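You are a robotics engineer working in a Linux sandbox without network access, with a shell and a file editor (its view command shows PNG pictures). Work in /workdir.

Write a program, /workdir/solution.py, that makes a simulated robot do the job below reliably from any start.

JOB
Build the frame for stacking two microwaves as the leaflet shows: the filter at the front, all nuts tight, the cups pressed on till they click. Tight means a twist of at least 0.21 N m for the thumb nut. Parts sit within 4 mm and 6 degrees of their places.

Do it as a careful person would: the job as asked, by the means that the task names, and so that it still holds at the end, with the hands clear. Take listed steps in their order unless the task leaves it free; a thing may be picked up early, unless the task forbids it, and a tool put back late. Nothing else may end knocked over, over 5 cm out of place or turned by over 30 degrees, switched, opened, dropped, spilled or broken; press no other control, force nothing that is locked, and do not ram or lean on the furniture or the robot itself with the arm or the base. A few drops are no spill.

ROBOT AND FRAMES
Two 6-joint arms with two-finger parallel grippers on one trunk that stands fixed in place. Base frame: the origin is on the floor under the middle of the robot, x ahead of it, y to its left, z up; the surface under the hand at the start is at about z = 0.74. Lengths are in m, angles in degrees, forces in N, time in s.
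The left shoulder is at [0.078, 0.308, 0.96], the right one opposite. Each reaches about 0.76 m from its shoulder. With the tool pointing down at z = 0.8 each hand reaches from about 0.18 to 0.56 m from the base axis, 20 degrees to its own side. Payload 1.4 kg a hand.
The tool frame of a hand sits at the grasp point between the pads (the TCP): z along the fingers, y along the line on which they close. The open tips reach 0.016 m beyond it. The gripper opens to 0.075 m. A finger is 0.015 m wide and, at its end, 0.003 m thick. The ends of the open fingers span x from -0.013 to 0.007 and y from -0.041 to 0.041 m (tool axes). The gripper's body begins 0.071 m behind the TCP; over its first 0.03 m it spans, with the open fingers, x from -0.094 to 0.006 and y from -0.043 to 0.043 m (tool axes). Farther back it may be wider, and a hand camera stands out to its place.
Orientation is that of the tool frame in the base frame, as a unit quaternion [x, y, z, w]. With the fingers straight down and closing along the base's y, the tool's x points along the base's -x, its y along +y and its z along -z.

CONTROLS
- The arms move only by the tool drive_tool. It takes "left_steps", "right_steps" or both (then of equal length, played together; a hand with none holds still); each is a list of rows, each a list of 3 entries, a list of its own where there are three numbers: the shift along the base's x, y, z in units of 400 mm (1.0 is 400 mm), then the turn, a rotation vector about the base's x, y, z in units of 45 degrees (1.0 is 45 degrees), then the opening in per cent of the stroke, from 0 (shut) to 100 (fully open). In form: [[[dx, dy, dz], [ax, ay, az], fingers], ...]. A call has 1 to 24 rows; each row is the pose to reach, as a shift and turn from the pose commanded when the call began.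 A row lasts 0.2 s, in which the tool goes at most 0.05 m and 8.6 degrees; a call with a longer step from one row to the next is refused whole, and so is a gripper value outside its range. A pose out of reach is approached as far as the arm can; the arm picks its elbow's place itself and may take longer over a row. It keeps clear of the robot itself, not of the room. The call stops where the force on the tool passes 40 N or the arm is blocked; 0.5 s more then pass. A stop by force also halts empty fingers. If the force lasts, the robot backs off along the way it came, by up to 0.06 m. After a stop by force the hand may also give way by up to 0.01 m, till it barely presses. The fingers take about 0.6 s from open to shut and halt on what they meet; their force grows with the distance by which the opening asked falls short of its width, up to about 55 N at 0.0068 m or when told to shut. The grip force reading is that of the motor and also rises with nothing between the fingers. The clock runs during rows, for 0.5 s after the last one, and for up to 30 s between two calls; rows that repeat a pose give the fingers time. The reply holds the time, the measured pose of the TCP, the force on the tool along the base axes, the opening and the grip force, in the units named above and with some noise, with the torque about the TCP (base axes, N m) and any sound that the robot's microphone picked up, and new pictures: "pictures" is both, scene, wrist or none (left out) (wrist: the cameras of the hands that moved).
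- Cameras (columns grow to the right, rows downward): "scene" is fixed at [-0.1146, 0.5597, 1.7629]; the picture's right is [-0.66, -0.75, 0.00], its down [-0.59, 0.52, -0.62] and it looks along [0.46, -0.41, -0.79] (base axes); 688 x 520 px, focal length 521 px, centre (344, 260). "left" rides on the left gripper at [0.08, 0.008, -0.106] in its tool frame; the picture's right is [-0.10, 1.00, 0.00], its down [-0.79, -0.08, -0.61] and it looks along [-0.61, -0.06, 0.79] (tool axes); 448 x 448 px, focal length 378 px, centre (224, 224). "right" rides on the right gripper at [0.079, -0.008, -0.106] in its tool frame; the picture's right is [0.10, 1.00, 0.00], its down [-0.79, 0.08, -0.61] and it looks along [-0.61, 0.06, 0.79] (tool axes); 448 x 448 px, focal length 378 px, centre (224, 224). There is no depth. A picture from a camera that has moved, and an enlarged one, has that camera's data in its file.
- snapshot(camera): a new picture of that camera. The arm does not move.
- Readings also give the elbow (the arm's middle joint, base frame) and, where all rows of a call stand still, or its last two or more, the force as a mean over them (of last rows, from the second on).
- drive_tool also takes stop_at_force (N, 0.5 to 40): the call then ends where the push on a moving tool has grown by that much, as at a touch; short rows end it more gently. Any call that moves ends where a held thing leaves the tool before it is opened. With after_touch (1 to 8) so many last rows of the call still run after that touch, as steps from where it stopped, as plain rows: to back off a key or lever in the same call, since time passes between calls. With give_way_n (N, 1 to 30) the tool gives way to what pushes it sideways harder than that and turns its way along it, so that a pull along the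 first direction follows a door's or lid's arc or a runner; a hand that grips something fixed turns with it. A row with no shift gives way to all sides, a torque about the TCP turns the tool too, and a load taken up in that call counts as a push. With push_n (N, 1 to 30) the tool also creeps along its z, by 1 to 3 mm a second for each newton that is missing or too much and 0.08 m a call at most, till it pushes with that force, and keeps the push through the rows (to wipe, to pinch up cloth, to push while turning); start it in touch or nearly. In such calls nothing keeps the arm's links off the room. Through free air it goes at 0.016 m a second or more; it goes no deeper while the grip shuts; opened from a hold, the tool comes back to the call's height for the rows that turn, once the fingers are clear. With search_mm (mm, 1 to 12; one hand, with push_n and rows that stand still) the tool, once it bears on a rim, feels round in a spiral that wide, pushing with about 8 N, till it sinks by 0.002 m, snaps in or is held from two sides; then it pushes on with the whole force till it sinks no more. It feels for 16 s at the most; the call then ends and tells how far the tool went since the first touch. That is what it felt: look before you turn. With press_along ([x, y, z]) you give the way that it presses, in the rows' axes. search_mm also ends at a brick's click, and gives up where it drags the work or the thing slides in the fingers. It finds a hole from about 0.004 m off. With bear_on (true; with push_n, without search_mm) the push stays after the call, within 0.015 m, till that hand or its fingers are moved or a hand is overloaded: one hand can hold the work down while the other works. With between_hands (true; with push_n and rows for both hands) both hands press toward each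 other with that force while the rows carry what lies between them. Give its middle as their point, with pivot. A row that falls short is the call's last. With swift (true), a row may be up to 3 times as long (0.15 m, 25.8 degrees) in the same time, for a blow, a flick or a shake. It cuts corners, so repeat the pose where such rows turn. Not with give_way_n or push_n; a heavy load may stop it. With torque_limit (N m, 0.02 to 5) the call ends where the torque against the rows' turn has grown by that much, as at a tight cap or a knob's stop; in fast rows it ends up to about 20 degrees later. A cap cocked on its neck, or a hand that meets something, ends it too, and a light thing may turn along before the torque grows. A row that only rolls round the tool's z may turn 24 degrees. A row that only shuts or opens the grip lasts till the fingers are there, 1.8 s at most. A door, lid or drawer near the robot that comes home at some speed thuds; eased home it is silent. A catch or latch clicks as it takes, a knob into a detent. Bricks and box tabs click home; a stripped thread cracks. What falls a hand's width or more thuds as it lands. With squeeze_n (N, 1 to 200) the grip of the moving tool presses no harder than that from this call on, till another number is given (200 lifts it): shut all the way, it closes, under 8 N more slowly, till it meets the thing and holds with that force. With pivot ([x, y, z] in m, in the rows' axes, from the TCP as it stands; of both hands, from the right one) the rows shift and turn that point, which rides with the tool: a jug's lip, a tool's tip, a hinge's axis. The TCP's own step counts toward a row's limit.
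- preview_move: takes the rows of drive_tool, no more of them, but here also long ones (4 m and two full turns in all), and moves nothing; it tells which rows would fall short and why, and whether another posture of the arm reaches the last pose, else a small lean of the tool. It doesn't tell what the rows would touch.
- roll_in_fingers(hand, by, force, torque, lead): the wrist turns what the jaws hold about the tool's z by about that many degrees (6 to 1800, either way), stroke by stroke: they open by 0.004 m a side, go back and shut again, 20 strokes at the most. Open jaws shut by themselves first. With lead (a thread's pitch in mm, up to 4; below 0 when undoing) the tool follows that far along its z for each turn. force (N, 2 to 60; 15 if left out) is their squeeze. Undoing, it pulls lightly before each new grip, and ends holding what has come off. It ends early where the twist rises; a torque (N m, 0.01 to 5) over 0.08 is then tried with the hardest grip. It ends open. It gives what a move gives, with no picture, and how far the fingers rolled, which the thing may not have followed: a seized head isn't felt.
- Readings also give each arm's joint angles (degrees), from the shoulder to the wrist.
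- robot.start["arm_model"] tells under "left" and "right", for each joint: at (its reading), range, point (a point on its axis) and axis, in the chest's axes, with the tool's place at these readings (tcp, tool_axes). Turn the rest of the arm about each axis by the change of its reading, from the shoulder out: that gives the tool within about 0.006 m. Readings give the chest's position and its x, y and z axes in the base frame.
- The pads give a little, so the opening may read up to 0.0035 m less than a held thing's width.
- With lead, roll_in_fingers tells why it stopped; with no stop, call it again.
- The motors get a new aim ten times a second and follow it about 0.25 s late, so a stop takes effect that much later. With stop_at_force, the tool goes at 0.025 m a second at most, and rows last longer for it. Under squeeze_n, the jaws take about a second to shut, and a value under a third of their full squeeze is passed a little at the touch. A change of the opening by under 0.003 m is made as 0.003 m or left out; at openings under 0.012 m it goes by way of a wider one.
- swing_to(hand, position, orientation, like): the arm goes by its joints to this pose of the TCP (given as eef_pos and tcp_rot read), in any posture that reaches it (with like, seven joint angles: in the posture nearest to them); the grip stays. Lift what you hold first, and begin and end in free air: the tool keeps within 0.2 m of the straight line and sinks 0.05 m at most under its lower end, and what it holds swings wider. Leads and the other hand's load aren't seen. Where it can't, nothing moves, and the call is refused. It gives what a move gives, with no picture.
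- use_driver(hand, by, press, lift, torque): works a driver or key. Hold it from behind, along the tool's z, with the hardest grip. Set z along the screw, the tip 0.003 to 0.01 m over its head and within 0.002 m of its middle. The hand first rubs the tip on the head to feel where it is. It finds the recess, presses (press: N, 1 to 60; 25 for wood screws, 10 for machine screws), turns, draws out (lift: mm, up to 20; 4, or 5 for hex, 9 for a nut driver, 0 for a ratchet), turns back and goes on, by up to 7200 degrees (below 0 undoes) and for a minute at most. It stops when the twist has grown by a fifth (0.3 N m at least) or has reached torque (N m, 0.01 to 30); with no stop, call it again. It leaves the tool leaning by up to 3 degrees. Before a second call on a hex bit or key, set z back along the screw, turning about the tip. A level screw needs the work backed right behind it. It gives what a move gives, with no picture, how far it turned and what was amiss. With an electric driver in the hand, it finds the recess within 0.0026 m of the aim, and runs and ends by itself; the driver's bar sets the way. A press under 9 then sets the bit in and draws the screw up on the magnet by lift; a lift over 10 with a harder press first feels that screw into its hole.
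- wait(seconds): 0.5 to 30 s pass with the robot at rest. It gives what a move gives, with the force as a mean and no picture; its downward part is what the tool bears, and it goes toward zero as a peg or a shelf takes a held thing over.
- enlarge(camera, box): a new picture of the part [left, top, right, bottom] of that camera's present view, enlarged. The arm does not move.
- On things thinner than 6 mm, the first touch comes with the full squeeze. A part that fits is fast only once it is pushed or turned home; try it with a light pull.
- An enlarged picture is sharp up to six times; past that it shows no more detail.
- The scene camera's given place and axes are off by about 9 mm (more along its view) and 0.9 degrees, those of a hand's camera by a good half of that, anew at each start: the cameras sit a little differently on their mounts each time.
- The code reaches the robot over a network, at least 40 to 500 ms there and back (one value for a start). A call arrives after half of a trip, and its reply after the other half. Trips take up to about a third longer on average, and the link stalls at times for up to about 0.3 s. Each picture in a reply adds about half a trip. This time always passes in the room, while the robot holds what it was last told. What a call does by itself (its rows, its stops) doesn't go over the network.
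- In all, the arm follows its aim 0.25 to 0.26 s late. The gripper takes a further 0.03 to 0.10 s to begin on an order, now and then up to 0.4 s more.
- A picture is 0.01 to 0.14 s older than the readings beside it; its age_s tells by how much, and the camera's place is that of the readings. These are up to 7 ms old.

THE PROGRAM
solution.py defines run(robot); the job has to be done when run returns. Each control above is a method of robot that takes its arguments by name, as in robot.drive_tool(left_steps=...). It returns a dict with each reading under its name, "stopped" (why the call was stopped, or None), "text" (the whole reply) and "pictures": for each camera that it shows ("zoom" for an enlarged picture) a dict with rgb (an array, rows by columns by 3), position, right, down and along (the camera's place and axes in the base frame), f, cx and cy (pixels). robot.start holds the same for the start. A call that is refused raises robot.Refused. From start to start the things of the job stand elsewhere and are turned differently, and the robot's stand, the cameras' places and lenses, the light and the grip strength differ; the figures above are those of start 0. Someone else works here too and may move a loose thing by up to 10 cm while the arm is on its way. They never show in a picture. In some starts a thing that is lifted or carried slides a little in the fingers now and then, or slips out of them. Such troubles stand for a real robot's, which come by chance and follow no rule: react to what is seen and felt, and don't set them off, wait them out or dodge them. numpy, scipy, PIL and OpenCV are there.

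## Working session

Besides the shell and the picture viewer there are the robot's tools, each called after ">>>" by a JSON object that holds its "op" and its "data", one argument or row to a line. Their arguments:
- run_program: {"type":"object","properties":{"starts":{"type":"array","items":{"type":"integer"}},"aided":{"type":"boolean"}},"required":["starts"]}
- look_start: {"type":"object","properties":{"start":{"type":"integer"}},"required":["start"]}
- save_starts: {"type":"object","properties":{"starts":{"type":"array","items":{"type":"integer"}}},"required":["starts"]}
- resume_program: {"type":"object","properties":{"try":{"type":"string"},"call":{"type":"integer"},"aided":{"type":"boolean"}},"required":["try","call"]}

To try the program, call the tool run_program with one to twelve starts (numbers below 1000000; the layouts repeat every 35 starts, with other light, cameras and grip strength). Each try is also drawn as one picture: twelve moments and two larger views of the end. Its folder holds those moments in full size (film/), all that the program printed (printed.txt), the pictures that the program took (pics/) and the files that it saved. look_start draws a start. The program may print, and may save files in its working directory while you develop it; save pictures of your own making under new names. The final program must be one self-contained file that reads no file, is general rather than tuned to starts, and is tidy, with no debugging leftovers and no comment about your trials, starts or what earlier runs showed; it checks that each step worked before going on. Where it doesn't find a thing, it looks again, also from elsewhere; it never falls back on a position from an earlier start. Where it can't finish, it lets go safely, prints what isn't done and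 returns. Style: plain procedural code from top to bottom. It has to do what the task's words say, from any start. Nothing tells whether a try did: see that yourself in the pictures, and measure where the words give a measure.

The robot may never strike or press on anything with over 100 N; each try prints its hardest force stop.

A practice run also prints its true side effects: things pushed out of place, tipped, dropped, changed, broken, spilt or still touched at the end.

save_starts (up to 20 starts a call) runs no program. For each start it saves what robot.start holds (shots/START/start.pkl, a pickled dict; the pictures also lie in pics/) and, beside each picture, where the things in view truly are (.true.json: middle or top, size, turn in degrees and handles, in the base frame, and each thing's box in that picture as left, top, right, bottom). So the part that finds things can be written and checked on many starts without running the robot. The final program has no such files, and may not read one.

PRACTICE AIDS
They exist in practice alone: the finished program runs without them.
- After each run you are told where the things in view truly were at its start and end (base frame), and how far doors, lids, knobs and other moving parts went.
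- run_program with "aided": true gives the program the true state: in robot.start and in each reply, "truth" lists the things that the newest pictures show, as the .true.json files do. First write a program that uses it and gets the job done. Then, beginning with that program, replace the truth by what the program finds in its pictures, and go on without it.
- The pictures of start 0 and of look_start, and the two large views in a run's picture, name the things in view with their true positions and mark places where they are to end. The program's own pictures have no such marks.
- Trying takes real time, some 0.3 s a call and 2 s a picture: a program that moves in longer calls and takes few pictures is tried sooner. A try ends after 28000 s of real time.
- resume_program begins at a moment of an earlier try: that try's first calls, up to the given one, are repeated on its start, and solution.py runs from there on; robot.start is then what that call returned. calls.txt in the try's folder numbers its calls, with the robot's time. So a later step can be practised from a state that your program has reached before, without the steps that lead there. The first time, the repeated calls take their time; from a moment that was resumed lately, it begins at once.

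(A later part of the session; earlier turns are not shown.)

```bash
cd /workdir && cat src/50_motion.py
```

```text
# ---------------------------------------------------------------- moving the arms

FRICTION = np.array([0.3, 0.6, 0.5, 0.35, 0.35, 0.3])  # by how much each joint trails its command
STIFFNESS = np.array([80, 80, 80, 10, 10, 10]) * DEG
LEVER = np.array([0.5, 0.5, 0.4, 0.28, 0.22, 0.15]) * DEG
OWN_BODY = bundle(ROBOT_SOLIDS)
UP = np.array([0, 0, 1.0])
SOUNDS = []
MISSED = {}  # kind: where a part was when it fell, or where it was looked for in vain


class Setback(Exception):
    """A step did not work out."""


def lost(name, how):
    """Gives up a part that is not where it should be; the setback to raise."""
    kind = BODY[name]['kind']
    MISSED[kind] = where(name)
    if BODY[name]['parent'] in SIDE:
        ARM[BODY[name]['parent']]['held'] = None
    forget(name)
    return Setback('a %s %s' % (kind, how))


def call(robot, control, **arguments):
    try:
        reply = getattr(robot, control)(**arguments)
    except robot.Refused as refusal:
        raise Setback('%s was refused: %s' % (control, refusal))
    if 'left_eef_pos' in reply:
        take_readings(reply)
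    SOUNDS.extend(line for line in reply['text'].splitlines() if line.startswith('heard'))
    dbg_call(control, arguments, reply)  #dbg
    return reply


def send(robot, hand, poses, hold=0, pictures='none', **options):
    """Plays commanded tool poses, with the hand's present grip."""
    arm, poses = ARM[hand], list(poses) + [poses[-1]] * hold
    for first in range(0, len(poses), 24):
        before, some = arm['command'], poses[first:first + 24]
        options[hand + '_steps'] = [[((pose[:3, 3] - before[:3, 3]) / 0.4).tolist(),
                                     (untwist(pose @ inverse(before))[3:] / (45 * DEG)).tolist(), arm['grip']] for pose in some]
        reply = call(robot, 'drive_tool', pictures=pictures, **options)
        arm['command'] = some[-1]
        if reply['stopped'] or 'out of reach' in reply['text']:
            arm.update(command=arm['read'], synced=False)
            break
    if arm['held'] and (arm['opening'] < 1.2 * MM or 'left the tool' in (reply['stopped'] or '')):
        raise lost(arm['held'], 'slipped out of the fingers')
    return reply


def snapshot(robot, hand):
    """A picture by a hand's camera, with fresh readings, taken at rest."""
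    return make_view(send(robot, hand, [ARM[hand]['command']], pictures='wrist')['pictures'][hand], hand + ' camera')


def synchronise(robot, hand):
    """Makes the commanded pose known again after a stop; the tool must be in free air."""
    arm = ARM[hand]
    if not arm['synced']:
        arm['synced'] = True
        call(robot, 'swing_to', hand=hand, position=arm['command'][:3, 3].tolist(),
             orientation=Rotation.from_matrix(arm['command'][:3, :3]).as_quat().tolist())


def solve(hand, tool):
    """True joint angles for a tool pose in the room, or None."""
    return arm_joints(hand, inverse(BODY[hand + ' base']['pose']) @ tool)


def as_read(hand, q):
    read = q
    for _ in range(4):
        read = q - joint_errors(hand, read)
    return read


def joint_room(hand, q):
    """Degrees left to the nearest joint limit."""
    if q is None:
        return -99.0
    q = q - ARM[hand]['terms'][:6]
    return min((q - USABLE_LOW).min(), (HIGH - q).min())


def fixtures(hand, ignore=(), floor=0.04):
    """The solids that a hand must keep clear of; the floor stands for all that may lie on the table unseen."""
    solids = [placed(TABLE_SOLID, shift(z=floor)), placed(LEAFLET_SOLID, where('plate'))] + ROBOT_SOLIDS
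    for name in things():
        if name not in ignore and BODY[name]['parent'] != hand:
            solids += body_solids(name)
    return solids


def obstacles(hand):
    return bundle(fixtures(hand) + arm_solids(OTHER[hand]))


def tool_balls(opening, load=None):
    """Balls that fill the gripper, and the load (kind, pose in the tool frame) if there is one."""
    finger = FINGER_BALLS + (0, opening / 2, 0, 0)
    racks = [(x, s * (opening / 2 + 0.015), -0.066, 0.012) for x in (-0.085, -0.05, -0.012) for s in (1, -1)]
    balls = [finger, finger * (1, -1, 1, 1), racks, TOOL_BALLS]
    if load:
        own = SHAPE[load[0]]['balls']
        balls.append(np.c_[moved(load[1], own[:, :3]), own[:, 3]])
    return np.vstack(balls)


def load_of(hand):
    held = ARM[hand]['held']
    return held and (BODY[held]['kind'], BODY[held]['pose'])


def gap(scene, centres, radii):
    planes, starts = scene
    depths = np.maximum.reduceat(planes[:, :3] @ centres.T + planes[:, 3:], starts, axis=0)
    return (depths.min(axis=0) - radii).min()


def clearance(hand, q, scene, balls):
    """The room round an arm, or what is left of the margin that its controller keeps from the robot's body."""
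    frames = true_frames(hand, q)
    parts = [(frames[6], balls), (frames[2], LINK_BALLS[2]), (frames[3], LINK_BALLS[3])]
    room = gap(scene, np.vstack([moved(frame, own[:, :3]) for frame, own in parts]),
               np.concatenate([own[:, 3] for _, own in parts]))
    if frames[6, 0, 3] > 0.38 or room < 0:
        return room
    read = arm_frames(hand, q - joint_errors(hand, q))[6]
    return min(room, gap(OWN_BODY, moved(read, balls[:, :3]), balls[:, 3]) - ARM[hand]['margin'])


def travel(a, b):
    """Roughly how far some part of the arm goes between two postures, in metres."""
    return np.linalg.norm((b - a) * LEVER)


def plan(hand, goal, margin=0.025):
    """Postures by way of which the arm gets to the goal with room to spare, or None."""
    scene, balls = obstacles(hand), tool_balls(ARM[hand]['opening'], load_of(hand))
    start = true_joints(hand)
    ends = [(q, clearance(hand, q, scene, balls) - MM) for q in (start, goal)]

    def free(a, b):
        for share in RANDOM.permutation(np.linspace(0, 1, int(travel(a, b) / 0.015) + 2)):
            q = a + (b - a) * share
            if clearance(hand, q, scene, balls) < min([margin] + [room + 0.1 * travel(q, end) for end, room in ends]):
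                return False
        return True

    if free(start, goal):
        return [goal]
    for scatter in (6, 12, 20, 35):
        ways = []
        for _ in range(60):
            offset = (RANDOM.normal(size=6) * (0.5, 0.7, 0.7, 1, 0.5, 0.5) - (0, 0.7, 0.3, 0, 0, 0)) * scatter
            shares = RANDOM.uniform(0, 1, 1) if RANDOM.random() < 0.4 else RANDOM.uniform(0, 0.2, 2) * (1, -1) + (0, 1)
            ways.append([start] + [np.clip(start + (goal - start) * share + offset, USABLE_LOW + 5, HIGH - 5)
                                   for share in shares] + [goal])
        for way in sorted(ways, key=lambda way: sum(map(travel, way[:-1], way[1:]))):
            if all(map(free, way[:-1], way[1:])):
                return way[1:]
    return None


def rows_to(hand, before, after, pace):
    """Commanded poses from one commanded posture to another, at a share of the top speed."""
    count = 1
    while True:
        poses = [arm_frames(hand, before + (after - before) * i / count)[6] for i in range(count + 1)]
        worst = max(max(np.linalg.norm(a[:3, 3] - b[:3, 3]) / 0.048, angle_between(a, b) / 8.3)
                    for a, b in zip(poses[:-1], poses[1:])) / pace
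        if worst <= 1:
            return poses[1:]
        count = int(math.ceil(count * worst))


def sag(hand, q):
    """What has to be added to the joints' commands to bear the load."""
    return (weight_torques(hand, q) - weight_torques(hand, q, weight_of(hand))) / STIFFNESS


def bearing(hand, point, force):
    """What has to be added to the joints' commands for a point of the tool to bear on something with a force."""
    frames = true_frames(hand, true_joints(hand))
    return np.r_[force, np.cross(moved(frames[6], point), force)] @ joint_twists(hand, frames) / STIFFNESS


def commands(hand, postures, pace, extras=None):
    """Commanded poses that lead the arm through true postures, ahead of it by what its joints trail and by some extras."""
    arm = ARM[hand]
    postures = [as_read(hand, q) for q in [solve(hand, where(hand))] + postures]
    before, poses = arm_joints(hand, arm['command']), []
    ahead, turned = before - postures[0] - sag(hand, postures[0]), postures[0]
    for q, extra in zip(postures[1:], extras or [0.0] * len(postures)):
        moving = np.abs(q - turned) * LEVER > 0.15 * MM
        ahead = np.where(moving, np.sign(q - turned) * FRICTION, ahead)
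        turned = np.where(moving, q, turned)
        after = np.clip(q + ahead + sag(hand, q) + extra, LOW, HIGH)
        poses += rows_to(hand, before, after, pace)
        before = after
    return poses


def go(robot, hand, q):
    way, load = plan(hand, q), load_of(hand)
    if way:
        synchronise(robot, hand)
        reply = send(robot, hand, commands(hand, way, 0.4 if load and load[0] not in COLOUR else 1.0), 1)
        if reply['stopped']:
            raise Setback('the %s arm was stopped on its way' % hand)
    return bool(way)


def line(start, goal, step):
    """Poses along the straight way to a goal."""
    count = int(max(np.linalg.norm(goal[:3, 3] - start[:3, 3]), angle_between(start, goal) * 0.004) / step) + 1
    return [between(start, goal, (i + 1) / count) for i in range(count)]


def postures_for(hand, tools):
    postures = [solve(hand, tool) for tool in tools]
    if min(joint_room(hand, q) for q in postures) < -2:
        raise Setback('a pose is out of reach')
    return postures


def glide(robot, hand, goal, step=0.02, hold=1):
    return send(robot, hand, commands(hand, postures_for(hand, line(where(hand), goal, step)), 1.0), hold)


def miss(hand, goal, points):
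    """How far some points of the tool are from where the goal has them."""
    return moved(where(hand), points) - moved(goal, points)


def nudge(robot, hand, steps, hold=1, **options):
    """Moves the command by some shifts, each counted from where it is now."""
    return send(robot, hand, [shift(*step) @ ARM[hand]['command'] for step in steps], hold, **options)


def hover(robot, hand, goal, points, near, tries=4, back=UP):
    """Brings some points of the tool to their goals, coming the same way each time so that friction acts alike."""
    arm = ARM[hand]
    centre = moved(goal, np.mean(points, axis=0))
    for attempt in range(tries):
        off = miss(hand, goal, points)
        dbg_hover(hand, goal, off)  #dbg
        if np.linalg.norm(off * (1, 1, 0.3), axis=1).max() < near * (1 + attempt / 5) and angle_between(where(hand), goal) < 1.5:
            return True
        error = untwist(shift(*-centre) @ where(hand) @ inverse(goal) @ shift(*centre))
        gain = 0.9 if np.abs(off).max() > 5 * MM else np.array([0.65, 0.65, 0.45, 0.5, 0.5, 0.5])
        aim = shift(*centre) @ twist(-gain * error) @ shift(*-centre) @ arm['command']
        way = [shift(*back * away * MM) @ aim for away in (15, 15, 11, 7, 4, 2, 0)]
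        send(robot, hand, line(arm['command'], way[0], 0.01) + way[1:], 1)
    return False


def press(robot, hand, point, force, pace=0.3):
    """Sets the joints' commands off their readings so that a point of the tool bears on something with a force."""
    arm = ARM[hand]
    before = arm_joints(hand, arm['command'])
    after = np.clip(arm_joints(hand, arm['read']) + bearing(hand, point, force) + sag(hand, arm['q']), LOW, HIGH)
    return send(robot, hand, rows_to(hand, before, after, min(pace, travel(before, after) * 8 + 0.01)), 1)


def relax(robot, hand):
    """Takes the push out of an arm that touches something."""
    press(robot, hand, (0, 0, 0), np.zeros(3))


def want_opening(hand, opening):
    """Sets the opening that the next rows ask for."""
    ARM[hand]['grip'] = float(np.clip(opening / 0.075 * 100, 0, 100))


def set_grip(robot, hand, opening, hold=0, **options):
    want_opening(hand, opening)
    return send(robot, hand, [ARM[hand]['command']], hold, **options)


def viewing_pose(hand, target, distance, attitude):
    """The tool pose with this attitude that shows the target above the fingers in the picture."""
    ray = np.array([0, -0.2, 1]) / math.hypot(0.2, 1)
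    offset = moved(attitude @ BODY[hand + ' camera']['pose'], ray * distance)
    return shift(*(np.array(target) - offset)) @ attitude


def look(robot, hand, target, distance, yaw, tilt, side=0.0, name=None):
    """A picture of a point, from the reachable place with a clear view that is most like the one asked for."""
    scene, balls = obstacles(hand), tool_balls(ARM[hand]['opening'], load_of(hand))
    screens = ROBOT_SOLIDS + arm_solids(OTHER[hand]) + [
        planes for other in things() if other not in (name, ARM[hand]['held']) for planes in body_solids(other)]
    changes = block(range(-120, 121, 15), range(-48, 49, 8), (0, -0.15, 0.15, 0.3, 0.6, 1.0))
    for more_yaw, more_tilt, farther in changes[np.argsort(np.sum((changes / (30, 12, 0.15)) ** 2, axis=1))]:
        tool = viewing_pose(hand, target, distance * (1 + farther), pointing(yaw + more_yaw, tilt + more_tilt, side))
        q = solve(hand, tool)
        if joint_room(hand, q) < 4 or clearance(hand, q, scene, balls) < 0.025:
            continue
        eye = (tool @ BODY[hand + ' camera']['pose'])[:3, 3]
        if not hidden(eye, np.array([target], float), screens, 0.025)[0] and go(robot, hand, q):
            return snapshot(robot, hand)
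    return None
```

```bash
cd /workdir && cat src/80_handling.py
```

```text
# ---------------------------------------------------------------- picking up and putting down

def built():
    return [name for name in things() if BODY[name]['parent'] == 'plate']


def follow_plate(view):
    """Notices when the plate, with all that is on it, is not quite where it is expected."""
    best = match(view, 'plate', riders=built())
    for push in (spread(3, 3, 0.5, 0.05, 0.05, 0.5), spread(15, 15, 0.5, 0.05, 0.05, 3)):
        if not best or best['support'] > 0.72:
            return
        loosen('plate', push)
        fit = match(view, 'plate', riders=built())
        dbg_log('FOLLOW %.2f' % best['support'], fit and '%.2f n %d' % (fit['support'], fit['count']), fit and fmt(untwist(inverse(inverse(where(view['camera'])) @ where('plate')) @ fit['pose'])))  #dbg
        if fit and fit['support'] > max(0.72, best['support'] + 0.15) and fit['count'] > 80:
            blur = np.linalg.inv(np.eye(6) + fit['information'] @ spread(0.7, 0.7, 0.7, 0.15, 0.15, 0.15))
            return fuse('plate', view['camera'], fit['pose'], blur @ fit['information'], blur @ fit['pull'])
        loosen('plate', -push)


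def register(view):
    """Ties a picture to the plate and to what is built on it."""
    follow_plate(view)
    sight(view, 'plate', support=0.7)
    for name in built():
        sight(view, name, support=0.65)


def nearest(kind, point, reach=math.inf):
    """The loose part of a kind that is nearest to a point, those on the same side first; or None."""
    distances = {name: np.linalg.norm((where(name)[:3, 3] - point) * (1, 2, 0)) for name in loose(kind)}
    return min((name for name in distances if distances[name] < reach), key=distances.get, default=None)


def inspect(view, name):
    """Fits a loose part anew from a close view; gives the name that it then has."""
    kind, pose = BODY[name]['kind'], where(name)
    if kind not in COLOUR or pose[2, 3] > TABLE + 0.045:
        register(view)
        if track(view, name, [spread(0.1, 0.1, 0.1, 0.1, 0.1, 0.1), spread(3, 3, 3, 3, 1, 1)]) is False:
            raise lost(name, 'is not where it was')
        return name
    forget(name)
    register(view)
    review(view)
    name = nearest(kind, pose[:3, 3], 0.06)
    if not name:
        MISSED[kind] = pose
        raise Setback('a %s is not where it was' % kind)
    return name


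def look_near(robot, point, distance, more_yaw, name=None):
    """A picture of a point by the hand on its side, or None."""
    hand = 'left' if point[1] > 0 else 'right'
    park(robot, OTHER[hand])
    return look_from_shoulder(robot, hand, point, distance, name, more_yaw)


def ends_of(name):
    """The points of a long part that go into or over something, in the room."""
    return moved(where(name), np.array(FIT[BODY[name]['kind']][0]) * MM * (1, 1, 0))


def look_over(robot, name):
    """Measures both ends of a loose long part, from aslant; True if it is there."""
    pose, found = where(name), []
    lengthwise = BODY[name]['kind'] in PANELS and abs(pose[0, 0]) > 0.7
    for point, s in zip(ends_of(name), (1, -1)):
        view = look_near(robot, point * 0.7 + pose[:3, 3] * 0.3, 0.3, 55 * s * lengthwise, name)
        if view:
            register(view)
            found.append(sight(view, name))
    return any(found) and False not in found


def move(robot, hand, tool):
    """Goes to a tool pose through free air, with the other hand out of the way if need be."""
    q = solve(hand, tool)
    if q is None or not go(robot, hand, q):
        park(robot, OTHER[hand])
        if q is None or not go(robot, hand, q):
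            raise Setback('the %s hand finds no way' % hand)


def withdraw(robot, hand, height):
    """Lifts the tool straight up as far as it can, up to a height."""
    for share in (1, 0.85, 0.7, 0.5, 0.3):
        goal = shift(z=height * share) @ where(hand)
        if joint_room(hand, solve(hand, goal)) > -1:
            return glide(robot, hand, goal, 0.012)


def in_tool_axes(inside, cov):
    """A held part's covariance in its own axes from one in the tool's axes, about the point between the fingertips."""
    carry = adjoint(inverse(inside) @ shift(z=0.008))
    return carry @ cov @ carry.T


def aim_at(robot, name, place, hands, relay):
    """Brings a hand before a part, and looks at it till the choice of a grasp holds; gives its name and that choice."""
    kind, hand = BODY[name]['kind'], None
    for attempt in range(6):
        choice = None
        for ends, able in [(goal_choices, hands)] * (not relay) + [(relay_choices, SIDE)] * (kind in COLOUR):
            for some in ([hand] if hand in able else []), [other for other in able if other != hand]:
                choice = choice or some and choose_grasp(name, some, ends(name, place))
        if choice:
            hand, before = choice[0], standoff(choice[1])
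            off = max(np.abs(miss(hand, before, (0, 0, 0))).max() / 0.01, angle_between(where(hand), before) / 6)
            if attempt and off < 1 + attempt:
                return name, choice
            park(robot, OTHER[hand])
            want_opening(hand, choice[4])
            move(robot, hand, before)
            name = inspect(snapshot(robot, hand), name)
        elif attempt < 2:
            view = look_near(robot, where(name)[:3, 3], 0.22, 40 - 80 * attempt, name)
            name = inspect(view, name) if view else name
        else:
            break
    raise Setback('a %s is out of reach' % kind)


def pick(robot, name, place, hands, relay=False):
    """Takes up a part with a grasp that serves its place, or else a relay; gives the hand that holds it."""
    name, (hand, tool, inside, width, opening) = aim_at(robot, name, place, hands, relay)
    kind, arm = BODY[name]['kind'], ARM[hand]
    want_opening(hand, opening)
    glide(robot, hand, between(tool, standoff(tool), 0.8), 0.01)
    glide(robot, hand, shift(z=0.002) @ tool @ shift(z=-0.015), 0.008, 0)
    glide(robot, hand, tool, 0.006)
    hover(robot, hand, tool, [(0, 0, FINGERTIP)], (3 if kind in PANELS else 1.8) * MM, 2, -tool[:3, 2])
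    if np.abs(miss(hand, tool, (0, 0, FINGERTIP))).max() > 7 * MM:
        arm['margin'] += 1.5 * MM * (not arm['synced'])
        glide(robot, hand, standoff(tool), 0.01)
        raise Setback('the fingers do not get round a %s' % kind)
    set_grip(robot, hand, 0, 2, squeeze_n=SQUEEZE[kind])
    dbg_log('closed', name, '%.1f of %.1f' % (ARM[hand]['opening'] / MM, width / MM), ARM[hand]['squeeze'], fmt(untwist(inverse(tool) @ where(hand))))  #dbg
    if not max(0.72 * width - 1.5 * MM, 1.2 * MM) < arm['opening'] < width + 5 * MM:
        set_grip(robot, hand, opening, 1)
        glide(robot, hand, standoff(tool), 0.01)
        raise lost(name, 'is not between the fingers')
    inside = twist(untwist(inverse(where(hand)) @ tool) * (1, 0, 1, 0, 1, 0)) @ inside
    unsure = spread(1.5, 1, 1.2, 3, 3, 5) if kind in COLOUR else spread(3, 0.5, 3, 1, 2, 0.5)
    put_body(name, kind, hand, inside, in_tool_axes(inside, unsure))
    arm.update(held=name, taken=where(name))
    withdraw(robot, hand, max(0.06, RISE[kind]))
    dbg_log('lifted', (ARM[hand]['read'] - ARM[hand]['command'])[:3, 3] / MM, miss(hand, shift(z=max(0.06, RISE[kind])) @ tool, (0, 0, 0)) / MM, ARM[hand]['force'])  #dbg
    measure_held(robot, hand)
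    return hand


def edge_on(view, name, fit):
    """What is left of a panel's fit when it is seen from above: only the plane through the eye and its top edge."""
    top, along = np.array([0, 0, 0.024]), np.array([1.0, 0, 0])
    ray = (inverse(fit['pose'])[:3, 3] - top) * (0, 1, 1)
    across = np.cross(along, ray)
    free = np.array([[*along, 0, 0, 0], [*ray, 0, 0, 0], [*np.cross(top, along), *along], [*np.cross(top, across), *across]])
    blur = np.linalg.inv(np.eye(6) + fit['information'] @ free.T @ free * 10)
    return dict(fit, information=blur @ fit['information'], pull=blur @ fit['pull'], surprise=0.0)


def track(view, name, shifts, support=0.5):
    """Measures a body that may have shifted by one of some covariances, the least first; as sight does otherwise."""
    fits = []
    for rank, cov in enumerate(shifts):
        loosen(name, cov)
        fit = match(view, name)
        loosen(name, -cov)
        if fit and BODY[name]['kind'] in PANELS and view['camera'].split()[0] == BODY[name]['parent']:
            fit = edge_on(view, name, fit)
        if fit and fit['surprise'] < 5:
            fits.append((fit['support'] - 0.002 * fit['surprise'] ** 2 - 0.05 * rank, rank, fit))
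        if not fit or fits and max(fits)[0] > 0.9 - 0.05 * rank:
            break
    if not fits:
        dbg_sight(view, name, fit, False)  #dbg
        return fit and False
    _, rank, fit = max(fits)
    dbg_sight(view, name, dict(fit, note='rank %d' % rank), fit['support'] > support)  #dbg
    if fit['support'] > support:
        loosen(name, shifts[rank])
        fuse(name, view['camera'], fit['pose'], fit['information'], fit['pull'])
    return bool(fit['support'] > support)


def measure_held(robot, hand, view=None):
    """Makes sure that the hand still has its part, and measures it in a picture, by default the hand's own."""
    name = ARM[hand]['held']
    kind = BODY[name]['kind']
    view = view or snapshot(robot, hand)
    if ARM[hand]['opening'] < 1.2 * MM:
        raise lost(name, 'slipped out of the fingers')
    register(view)
    scale = np.array([1, 0.3, 1, 1, 3, 1] if kind in COLOUR else [1, 0.1, 1, 0.2, 0.7, 0.05])
    shifts = [in_tool_axes(BODY[name]['pose'], spread(*scale * mm)) for mm in (0.2, 2, 6)]
    if track(view, name, shifts, 0.3 if kind == 'cup' else 0.5) is False and kind in COLOUR:
        raise Setback('the %s in the hand cannot be made out' % kind)


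def release(robot, hand, parent):
    """Lets go of a part that is borne by something else, and draws back; gives its name."""
    arm = ARM[hand]
    name = arm['held']
    attach(name, parent)
    arm['held'] = None
    relax(robot, hand)
    set_grip(robot, hand, arm['opening'] + 0.012, 1)
    loosen(name, spread(1.5, 1.5, 3, 2, 2, 3) if BODY[name]['kind'] in COLOUR else spread(1.5, 1, 5, 2, 0.7, 0.3))
    withdraw(robot, hand, 0.06)
    return name


def reachable_end(hand, choices):
    """Of some (cost, pose) for the held part, the best one, in the plate's frame; or None."""
    name = ARM[hand]['held']
    scene = bundle(fixtures(hand, floor=0.0))
    end = best_pose(hand, choices, inverse(BODY[name]['pose']), ARM[hand]['opening'] + 0.006, scene,
                    RISE[BODY[name]['kind']], slack=1.0)[1]
    return None if end is None else inverse(where('plate')) @ end


def tool_for(hand, end, height):
    """The tool pose that holds the part at a height over an end given in the plate's frame."""
    return shift(z=height) @ where('plate') @ end @ inverse(BODY[ARM[hand]['held']]['pose'])


def set_down(robot, hand, place):
    """Puts the held small part on a free spot of the plate."""
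    name = ARM[hand]['held']
    kind = BODY[name]['kind']
    end = reachable_end(hand, relay_choices(name, place))
    if end is None:
        raise Setback('there is no room to put down a %s' % kind)
    move(robot, hand, tool_for(hand, end, RISE[kind]))
    measure_held(robot, hand)
    glide(robot, hand, tool_for(hand, end, 0.003), 0.008)
    hover(robot, hand, tool_for(hand, end, 0.003), [(0, 0, 0)], 3 * MM, 2)
    nudge(robot, hand, [(0, 0, -depth * MM) for depth in (2, 4, 6, 8)])
    name = release(robot, hand, None)
    inspect(snapshot(robot, hand), name)
```

```bash
cd /workdir && cat src/85_fitting.py src/87_nuts.py src/88_cups.py src/90_job.py
```

```text
# ---------------------------------------------------------------- fitting a part to its place

# For each kind: the points that must meet their counterparts, how deep they go in, and how near they must be.
FIT = {
    'pillar': ([(0, 0, -25)], 8, 0.8), 'rail': ([(-130, 0, -5), (130, 0, -5)], 30, 1.0),
    'short vent': ([(-115, 0, -24), (115, 0, -24)], 50, 1.1), 'long vent': ([(-215, 0, -24), (215, 0, -24)], 50, 1.3),
    'filter': ([(-215, 0, -24), (215, 0, -24)], 50, 1.3),
    'nut': ([(0, 0, -7)], 12.5, 0.6), 'cup': ([(0, 0, -9)], 6, 0.7), 'stop': ([(0, 0, -24.5)], 9, 0.6),
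}
SPIRAL = np.linspace(0.1, 1, 21)
SHUT_TIP = np.array([-MM, 0, FINGERTIP])


def on_plate(name):
    return inverse(where('plate')) @ where(name)


def twin_of(name, place):
    """The one of a place's equivalent poses that a part is nearest to."""
    own = on_plate(name)
    return min((place @ twin for twin in TWINS[BODY[name]['kind']]), key=lambda pose: angle_between(pose, own))


def key_points(name, place):
    """A part's key points in its own frame, whichever way round it goes to its place."""
    return moved(inverse(twin_of(name, place)) @ place, np.array(FIT[BODY[name]['kind']][0]) * MM)


def offsets(name, place):
    """How far a part's key points are from their places, in the plate's axes."""
    points = key_points(name, place)
    return moved(on_plate(name), points) - moved(twin_of(name, place), points)


def is_seated(name, place):
    askew = 15 if BODY[name]['kind'] == 'nut' else 5.5
    return np.abs(offsets(name, place)).max() < 3.5 * MM and angle_between(on_plate(name), twin_of(name, place)) < askew


def rub(robot, hand, middle, point, radius, force):
    """Feels round a tool pose in a spiral and back to it, while a point of the tool bears down with a force."""
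    tools = [shift(radius * t * math.cos(18 * t), radius * t * math.sin(18 * t)) @ middle for t in SPIRAL] + [middle]
    forces = [(-0.4 * math.sin(18 * t), 0.4 * math.cos(18 * t), -1) for t in SPIRAL] + [-UP]
    extras = [bearing(hand, point, force * np.array(way)) for way in forces]
    send(robot, hand, commands(hand, postures_for(hand, tools), 1.0, extras), 1)


def sway(robot, hand, low, high):
    """Pushes a panel into the groove that has taken its lower end, and feels sideways for the other groove."""
    x, y, _ = low - high
    pivot = shift(*low) @ turn(2, math.atan2(y, x) / DEG)
    tools = [pivot @ shift(2 * MM * min(1, 3 * t)) @ turn(2, 1.1 * t * math.sin(5 * math.pi * t)) @ turn(1, -0.6 * t)
             @ inverse(pivot) @ where(hand) for t in SPIRAL]
    extras = [bearing(hand, (0, 0, 0), 1.5 * min(1, 3 * t) * pivot[:3, 0]) for t in SPIRAL]
    send(robot, hand, commands(hand, postures_for(hand, tools), 1.0, extras), 1)


def as_built(kind, place):
    """A place, but for a panel moved to where the grooves of its two pillars really are."""
    if kind not in PANELS:
        return place
    grooves = []
    for end in moved(place, np.array(FIT[kind][0]) * MM):
        stud = shift(*np.sign(end[:2]) * (0.13, 0.23), 0.028)
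        pillar = min((name for name in things() if BODY[name]['kind'] == 'pillar'),
                     key=lambda name: np.linalg.norm((on_plate(name) - stud)[:3, 3]))
        grooves.append(moved(inverse(place) @ on_plate(pillar) @ inverse(twin_of(pillar, stud)), (*end[:2], 0.053)))
    x, y, _ = grooves[1] - grooves[0]
    return place @ shift(*np.mean(grooves, axis=0)[:2]) @ turn(2, math.atan2(y, x) / DEG)


def heights(robot, hand, place):
    """How high the held part's key points are over their places; a long part is looked at by the other hand."""
    name = ARM[hand]['held']
    if BODY[name]['kind'] not in COLOUR:
        measure_held(robot, hand, snapshot(robot, OTHER[hand]))
    dbg_log('at', (offsets(name, place) / MM).round(1).tolist(), ARM[hand]['force'])  #dbg
    return offsets(name, place)[:, 2]


def held_points(hand, place):
    """The held part's key points in the tool's frame."""
    name = ARM[hand]['held']
    return moved(BODY[name]['pose'], key_points(name, place))


def bring_over(robot, hand, place, end):
    """Brings the held part to just above where it meets its place; gives the end that it is aimed at."""
    kind = BODY[ARM[hand]['held']]['kind']
    _, depth, near = FIT[kind]
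    send(robot, hand, commands(hand, postures_for(hand, line(where(hand), tool_for(hand, end, (depth + 20) * MM), 0.01) + [
        tool_for(hand, end, (depth + height) * MM) for height in (17, 14, 11)]), 1.0), 1)
    measure_held(robot, hand)
    heights(robot, hand, place)
    aim = as_built(kind, place) @ inverse(place) @ end
    hover(robot, hand, tool_for(hand, aim, (depth + 3) * MM), held_points(hand, place), near * MM)
    return aim


def sink(robot, hand, depth):
    nudge(robot, hand, [(0, 0, -step) for step in np.linspace(0, depth, 6)[1:]])


def lower_in(robot, hand, place, end):
    """Lets the held part into its place by a few millimetres, feeling for it if need be; True if that worked."""
    name = ARM[hand]['held']
    kind = BODY[name]['kind']
    depth = FIT[kind][1] * MM
    enough = min(4 * MM, depth / 2)
    for _ in range(3):
        aim = bring_over(robot, hand, place, end)
        sink(robot, hand, offsets(name, place)[:, 2].max() - depth + 6 * MM)
        for radius in (2 * MM, 4 * MM, 0):
            levels = heights(robot, hand, place) - depth
            if -enough - MM / 2 < levels.max() < -1.5 * MM:
                sink(robot, hand, 4 * MM)
                levels = heights(robot, hand, place) - depth
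            if levels.max() < -enough:
                return True
            points = held_points(hand, place)
            if radius and kind in PANELS and np.ptp(levels) > 3 * MM:
                sway(robot, hand, *moved(where(hand), points[np.argsort(levels)]))
            elif radius:
                rub(robot, hand, tool_for(hand, aim, depth), points.mean(axis=0), radius, 1.0 if kind in PANELS else 2.5)
    return False


def settle(robot, hand, place, end):
    """Takes a part that has found its way in down to its seat."""
    for radius in (1 * MM, 2 * MM, 3 * MM):
        if heights(robot, hand, place).max() < 2.5 * MM:
            break
        rub(robot, hand, tool_for(hand, end, 0), held_points(hand, place).mean(axis=0), radius, 2.5)


def check_seat(view, name, place):
    """Measures a part that has been let go; True if it is in its place."""
    register(view)
    found = track(view, name, [spread(0.1, 0.1, 0.1, 0.1, 0.1, 0.1), spread(2, 2, 8, 3, 2, 2)])
    dbg_log('SEATED?', name, found, (offsets(name, place) / MM).round(1).tolist(), angle_between(on_plate(name), twin_of(name, place)))  #dbg
    return found and is_seated(name, place)


def accept(name, place, seated):
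    """Counts a part as built in if it is seated, and else as loose."""
    if not seated:
        attach(name, None)
        raise Setback('a %s does not sit in its place' % BODY[name]['kind'])
    assume(name, 'plate', twin_of(name, place), spread(1, 1, 0.3, 1, 0.3, 3))


def fit_small(robot, hand, place, end):
    name = ARM[hand]['held']
    kind = BODY[name]['kind']
    move(robot, hand, tool_for(hand, end, RISE[kind]))
    measure_held(robot, hand)
    if not lower_in(robot, hand, place, end):
        withdraw(robot, hand, RISE[kind])
        raise Setback('a %s does not go in' % kind)
    sink(robot, hand, offsets(name, place)[0, 2] + 3 * MM)
    settle(robot, hand, place, end)
    release(robot, hand, 'plate')
    accept(name, place, check_seat(snapshot(robot, hand), name, place))
    return name


def watch_ends(robot, hand):
    """Lets the other hand measure both ends of a held long part; it stays to watch the nearer one."""
    name, observer = ARM[hand]['held'], OTHER[hand]
    shoulder = np.array([0.06, 0.3 * SIDE[observer], 0.96])
    for point in sorted(ends_of(name), key=lambda point: -np.linalg.norm(point - shoulder)):
        view = look_from_shoulder(robot, observer, point * 0.8 + where(name)[:3, 3] * 0.2 - (0, 0, 0.02), 0.27, name)
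        if view:
            measure_held(robot, hand, view)


def pressing_pose(hand, name, spot):
    """The tool pose in which the shut fingertips bear best from above on a spot of a part."""
    point = shift(*moved(where(name), spot))
    choices = [(0.0, point @ pointing(yaw, tilt)) for yaw in range(-90, 91, 15) for tilt in range(-20, 56, 5)]
    pose = best_pose(hand, choices, shift(*-SHUT_TIP) @ shift(z=-5 * MM), 0.0, bundle(fixtures(hand, [name], 0.0)), 0.03)[1]
    if pose is None:
        raise Setback('a %s is out of reach' % BODY[name]['kind'])
    return pose @ shift(*-SHUT_TIP)


def touch(robot, hand, name, spot):
    """Sets the shut fingertips down on a spot of a part; gives the tool's pose there."""
    set_grip(robot, hand, 0, squeeze_n=30)
    move(robot, hand, shift(z=0.035) @ pressing_pose(hand, name, spot))
    register(snapshot(robot, hand))
    tool = pressing_pose(hand, name, spot)
    glide(robot, hand, shift(z=0.012) @ tool, 0.006)
    hover(robot, hand, shift(z=0.01) @ tool, [SHUT_TIP], 2 * MM, 3)
    sink(robot, hand, miss(hand, tool, SHUT_TIP)[2] + 4 * MM)
    return tool


def tamp(robot, name, place):
    """Presses down the higher end of a panel that is stuck aslant in its grooves; True if it is then seated."""
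    end = key_points(name, place)[np.argmax(offsets(name, place)[:, 2])]
    spot = end * (0.75, 0, -1)
    hand = 'left' if moved(where(name), spot)[1] > 0 else 'right'
    park(robot, OTHER[hand])
    touch(robot, hand, name, spot)
    for force in (3, 5, 5, 7, 7, 9):
        press(robot, hand, SHUT_TIP, -force * UP)
        if moved(inverse(where('plate')) @ where(hand), SHUT_TIP)[2] < 0.054:
            break
    relax(robot, hand)
    withdraw(robot, hand, 0.06)
    put_body(name, BODY[name]['kind'], 'plate', twin_of(name, place), spread(1.2, 0.7, 1, 0.7, 0.2, 0.2))
    view = look_near(robot, moved(where(name), spot), 0.25, 0, name)
    return view and check_seat(view, name, place)


def fit_long(robot, hand, place, end):
    name = ARM[hand]['held']
    kind = BODY[name]['kind']
    depth = FIT[kind][1] * MM
    move(robot, hand, tool_for(hand, end, RISE[kind]))
    measure_held(robot, hand)
    watch_ends(robot, hand)
    if not lower_in(robot, hand, place, end):
        withdraw(robot, hand, RISE[kind] - depth)
        raise Setback('a %s does not go in' % kind)
    lean = math.acos(min(1.0, abs(end[2, 2])))
    height = max(0.0, depth - 6 * MM - 1.5 * MM / max(lean, 1e-3))
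    glide(robot, hand, tool_for(hand, end, height - 3 * MM), 0.004)
    if not height:
        settle(robot, hand, place, end)
    release(robot, hand, 'plate')
    put_body(name, kind, 'plate', twin_of(name, place), spread(1.2, 0.7, 1, 0.7, 0.2, 0.2))
    for pillar in things():
        if BODY[pillar]['kind'] == 'pillar':
            loosen(pillar, spread(0.4, 0.4, 0, 0, 0, 1))
    seated = check_seat(snapshot(robot, OTHER[hand]), name, place)
    for _ in range(2):
        if not seated and kind in PANELS and (np.abs(offsets(name, place)) < (0.005, 0.005, 0.045)).all():
            seated = tamp(robot, name, place)
    accept(name, place, seated)
    return name


def all_known(kind):
    return sum(BODY[name]['kind'] == kind for name in things()) >= sum(step[0] == kind for step in STEPS)


def find(robot, kind, place):
    """The loose part of a kind that is nearest to a place; looks for those that are missing."""
    point = (where('plate') @ place)[:3, 3]
    if kind not in COLOUR:
        return find_long(robot, kind, place)
    if kind in MISSED:
        spot = (*MISSED.pop(kind)[:2, 3], TABLE + 0.02)
        for distance, more_yaw in ((0.3, 0), (0.4, 50), (0.4, -50)):
            view = not all_known(kind) and look_near(robot, spot, distance, more_yaw)
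            if view:
                register(view)
                review(view)
    for scatter in (0.03, 0.06):
        if not nearest(kind, point, math.inf if all_known(kind) else 0.9):
            for hand in sorted(SIDE, key=lambda hand: -SIDE[hand] * place[1, 3]):
                if any(all_known(kind) or nearest(kind, point, 0.9) for _ in views_of_table(robot, hand, scatter)):
                    break
    name = nearest(kind, point)
    if not name:
        raise Setback('no %s is to be found' % kind)
    return name


def find_long(robot, kind, place):
    usual = where('plate') @ place @ shift(y=-0.1 * np.sign((inverse(place)[:3, 3])[1]))
    name = None if kind in MISSED else nearest(kind, usual[:3, 3], 0.6)
    near = MISSED.pop(kind, usual)
    for attempt in range(3):
        name = name or search_long(robot, kind, near if attempt < 2 else usual, (0.2, 0.15, 40))
        if name and look_over(robot, name):
            return name
        if name:
            near = where(name)
            forget(name)
        name = None
    raise Setback('no %s is to be found' % kind)


# ---------------------------------------------------------------- running a nut down

STROKE_STEP = 7.5
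PITCH = 1.25 * MM
NUT_OPENING = 0.05
TIGHT = 0.3


def on_nut(centre, yaw, tilt):
    """The tool pose that pinches the rim of an upright nut."""
    return shift(*centre) @ shift(z=2.5 * MM) @ pointing(yaw, tilt) @ shift(3 * MM, 0, 5 * MM - FINGERTIP)


def plan_strokes(hand, name, centre):
    """The tilt of the tool and the yaws of the longest clockwise stroke round a nut."""
    scene, balls = bundle(fixtures(hand, [name], 0.0)), tool_balls(NUT_OPENING)
    facing = math.atan2(centre[1] - 0.3 * SIDE[hand], centre[0] - 0.06) / DEG
    best = (0, 0, [])
    for tilt in range(0, 46, 5):
        yaws = []
        for yaw in facing + np.arange(120, -121, -STROKE_STEP):
            low, high = (solve(hand, on_nut(centre + (0, 0, z), yaw, tilt)) for z in (0, 0.015))
            free = min(joint_room(hand, low), joint_room(hand, high)) > 5 and clearance(hand, low, scene, balls) > 0
            yaws = yaws + [yaw] if free else []
            spare = max(0, len(yaws) - 23)
            stroke = yaws[spare // 2:][:23]
            best = max(best, (len(stroke) + 0.01 * spare - abs(tilt - 15) / 8, tilt, stroke))
    if len(best[2]) < 5:
        raise Setback('a nut is out of reach')
    return best[1:]


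def sweep(robot, hand, centre, yaws, tilt, **options):
    postures = [solve(hand, on_nut(centre, yaw, tilt)) for yaw in yaws]
    return send(robot, hand, commands(hand, postures, 1.0), 1, **options)


def held_twist(robot, hand, centre):
    """Turns on a little, and gives the twist that the nut then stands against."""
    arm = ARM[hand]
    send(robot, hand, [shift(*centre) @ turn(2, -degrees) @ shift(*-centre) @ arm['command'] for degrees in range(1, 8)], 2)
    twists = [arm['twist']]
    for _ in range(2):
        call(robot, 'wait', seconds=0.5)
        twists.append(arm['twist'])
    dbg_log('twist', twists, ARM[hand]['opening'] / MM, ARM[hand]['squeeze'])  #dbg
    return np.mean(twists)


def tighten(robot, hand, name, place):
    """Runs a nut that stands on its thread down to its seat, and on till it is tight."""
    arm = ARM[hand]
    seat = (where('plate') @ place)[:3, 3]
    tilt, yaws = plan_strokes(hand, name, seat)
    dbg_log('strokes', tilt, len(yaws))  #dbg
    advance = PITCH * (yaws[0] - yaws[-1]) / 360
    height, trim = offsets(name, place)[0, 2], np.zeros(3)
    set_grip(robot, hand, NUT_OPENING, 0)
    move(robot, hand, on_nut(seat + (0, 0, 0.03), yaws[0], tilt))
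    glide(robot, hand, on_nut(seat + (0, 0, height), yaws[0], tilt), 0.005)
    for stroke in range(int(0.016 / advance)):
        if stroke % 4 == 0:
            view = snapshot(robot, hand)
            register(view)
            if track(view, name, [spread(0.3, 0.3, 2, 1, 1, 0)]):
                height = offsets(name, place)[0, 2]
            seat = (where('plate') @ place)[:3, 3]
        centre = seat + (0, 0, max(height, 0))
        off = miss(hand, on_nut(centre, yaws[0], tilt), (0, 0, FINGERTIP))
        trim = np.clip(trim - 0.7 * off, -6 * MM, 6 * MM)
        if np.abs(off).max() > 2.5 * MM:
            hover(robot, hand, on_nut(centre, yaws[0], tilt), [(0, 0, FINGERTIP)], 1.5 * MM, 2)
        set_grip(robot, hand, 0, 0, squeeze_n=16 if height > 2 * MM else 42)
        reply = sweep(robot, hand, centre - (0, 0, 2 * MM), yaws[1:], tilt, torque_limit=0.12 if height > 2 * MM else 0.25)
        dbg_log('stroke', stroke, '%.1f' % (height / MM), (off / MM).round(1), '%.1f' % (arm['opening'] / MM), arm['squeeze'], arm['twist'], arm['force'])  #dbg
        if (reply['stopped'] or arm['twist'] > 0.1) and arm['opening'] > 0.02:
            set_grip(robot, hand, 0, 1, squeeze_n=42)
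            if held_twist(robot, hand, centre) > TIGHT:
                relax(robot, hand)
                set_grip(robot, hand, NUT_OPENING, 0)
                withdraw(robot, hand, 0.04)
                return
        set_grip(robot, hand, NUT_OPENING, 0)
        height -= advance
        back = [yaw for yaw in yaws[::-1] if yaw >= min(yaws, key=lambda yaw: angle_between(pointing(yaw, tilt), where(hand)))]
        sweep(robot, hand, centre + trim - (0, 0, advance), back[1:] or back, tilt)
    withdraw(robot, hand, 0.04)
    raise Setback('a nut does not get tight')


# ---------------------------------------------------------------- pressing a cup on

def press_on(robot, hand, name, place):
    """Presses a cup that stands on its peg, with the fingertips in its hollow, harder and harder till it clicks."""
    tool = touch(robot, hand, name, (0, 0, 1.5 * MM))
    SOUNDS.clear()
    for force in (6, 13, 18, 21, 24, 27, 30, 33):
        reply = press(robot, hand, SHUT_TIP, -force * UP)
        dbg_log('press', force, (miss(hand, tool, SHUT_TIP) / MM).round(1), ARM[hand]['force'])  #dbg
        if SOUNDS or reply['stopped'] or np.abs(miss(hand, tool, SHUT_TIP)).max() > 9 * MM:
            break
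    relax(robot, hand)
    withdraw(robot, hand, 0.05)
    if not any(word in sound for sound in SOUNDS for word in ('snap', 'click')):
        raise Setback('a cup does not click')


# ---------------------------------------------------------------- the job

def corners(x, z):
    return [shift(s * x, y, z) for y in (0.23, -0.23) for s in (1, -1)]


def sides(x, z):
    return [shift(x, y, z) for y in (0.23, -0.23)]


# The leaflet's steps, with the places in the plate's frame; its x axis points away from the front.
STEPS = [(kind, place) for kind, places in (
    ('pillar', corners(0.13, 0.028)),
    ('long vent', [shift(0.13, 0, 0.027) @ turn(2, 90)]),
    ('short vent', sides(0, 0.027)),
    ('filter', [shift(-0.13, 0, 0.027) @ turn(2, 90)]),
    ('rail', sides(0, 0.058)),
    ('nut', corners(0.13, 0.07075)),
    ('cup', corners(0.18, 0.0725)),
    ('stop', sides(0.21675, 0.0785)),
) for place in places]
# How far over its place a part rests before it is made fast, and what makes it fast.
FASTENING = {'nut': (7.3 * MM, tighten), 'cup': (MM, press_on)}


def hands_for(place):
    return [hand for hand in SIDE if SIDE[hand] * place[1, 3] > -0.1]


def holder():
    return next((hand for hand in SIDE if ARM[hand]['held']), None)


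def put_on(robot, kind, place):
    """Fetches a part of a kind and brings it to rest at a place on the plate; gives its name."""
    for _ in range(4):
        hand = holder() or pick(robot, find(robot, kind, place), place, hands_for(place))
        end = reachable_end(hand, goal_choices(ARM[hand]['held'], place))
        if end is not None:
            return (fit_small if kind in COLOUR else fit_long)(robot, hand, place, end)
        set_down(robot, hand, place)
    raise Setback('a %s cannot be taken so that it fits' % kind)


def install(robot, kind, place):
    """Does one step of the leaflet, beginning anew after a setback; gives the part's name."""
    proud, fasten = FASTENING.get(kind, (0.0, None))
    name, trouble = None, None
    for _ in range(8):
        try:
            name = name or put_on(robot, kind, place @ shift(z=proud))
            if fasten:
                hand = hands_for(place)[0]
                fasten(robot, hand, name, place)
                loosen(name, spread(0.3, 0.3, 1, 1, 1, 0))
                accept(name, place, check_seat(snapshot(robot, hand), name, place))
            return name
        except Setback as setback:
            trouble = setback
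            dbg_log('SETBACK', setback)  #dbg
            dbg_setback()  #dbg
            if name not in built():
                name = None
    raise trouble


def bring_stop_near(robot, place):
    """Moves a stop onto the plate if the finished frame would leave no way to take and fit it; True if there is one."""
    frame = [placed(planes, where('plate') @ spot) for kind, spot in STEPS if kind != 'stop'
             for planes in SHAPE[kind]['solids']]
    for _ in range(6):
        try:
            if not holder():
                name = find(robot, 'stop', place)
                if choose_grasp(name, hands_for(place), goal_choices(name, place), frame):
                    return True
                pick(robot, name, place, SIDE, relay=True)
            set_down(robot, holder(), place)
        except Setback as setback:
            dbg_log('SETBACK', setback)  #dbg
            if 'out of reach' in str(setback) and not holder():
                break
    return False


def run(robot):
    parts, awkward = [], [place for kind, place in STEPS if kind == 'stop']
    start_filter(robot.start)
    JOB.update(parts=parts, awkward=awkward); was = resumed(robot); parts, awkward = JOB['parts'], JOB['awkward']  #dbg
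    try:
        if not was:  #dbg
         calibrate(robot)  #dbg
         survey(robot)  #dbg
         dbg_parts(); checkpoint(robot, 'surveyed')  #dbg
        for kind, place in STEPS[len(parts):]:
            if len(parts) in (0, 5, 8, 9):
                awkward[:] = [spot for spot in awkward if not bring_stop_near(robot, spot)]
            parts.append(install(robot, kind, place))
            checkpoint(robot, '%d %s' % (len(parts), kind))  #dbg
        for hand in SIDE:
            park(robot, hand)
        log('ALL DONE')  #dbg
    except Setback as setback:
        print('Not finished:', setback)
        log('FAILED', setback)  #dbg
    except Exception:  #dbg
        log('FAILED', traceback.format_exc())  #dbg
```

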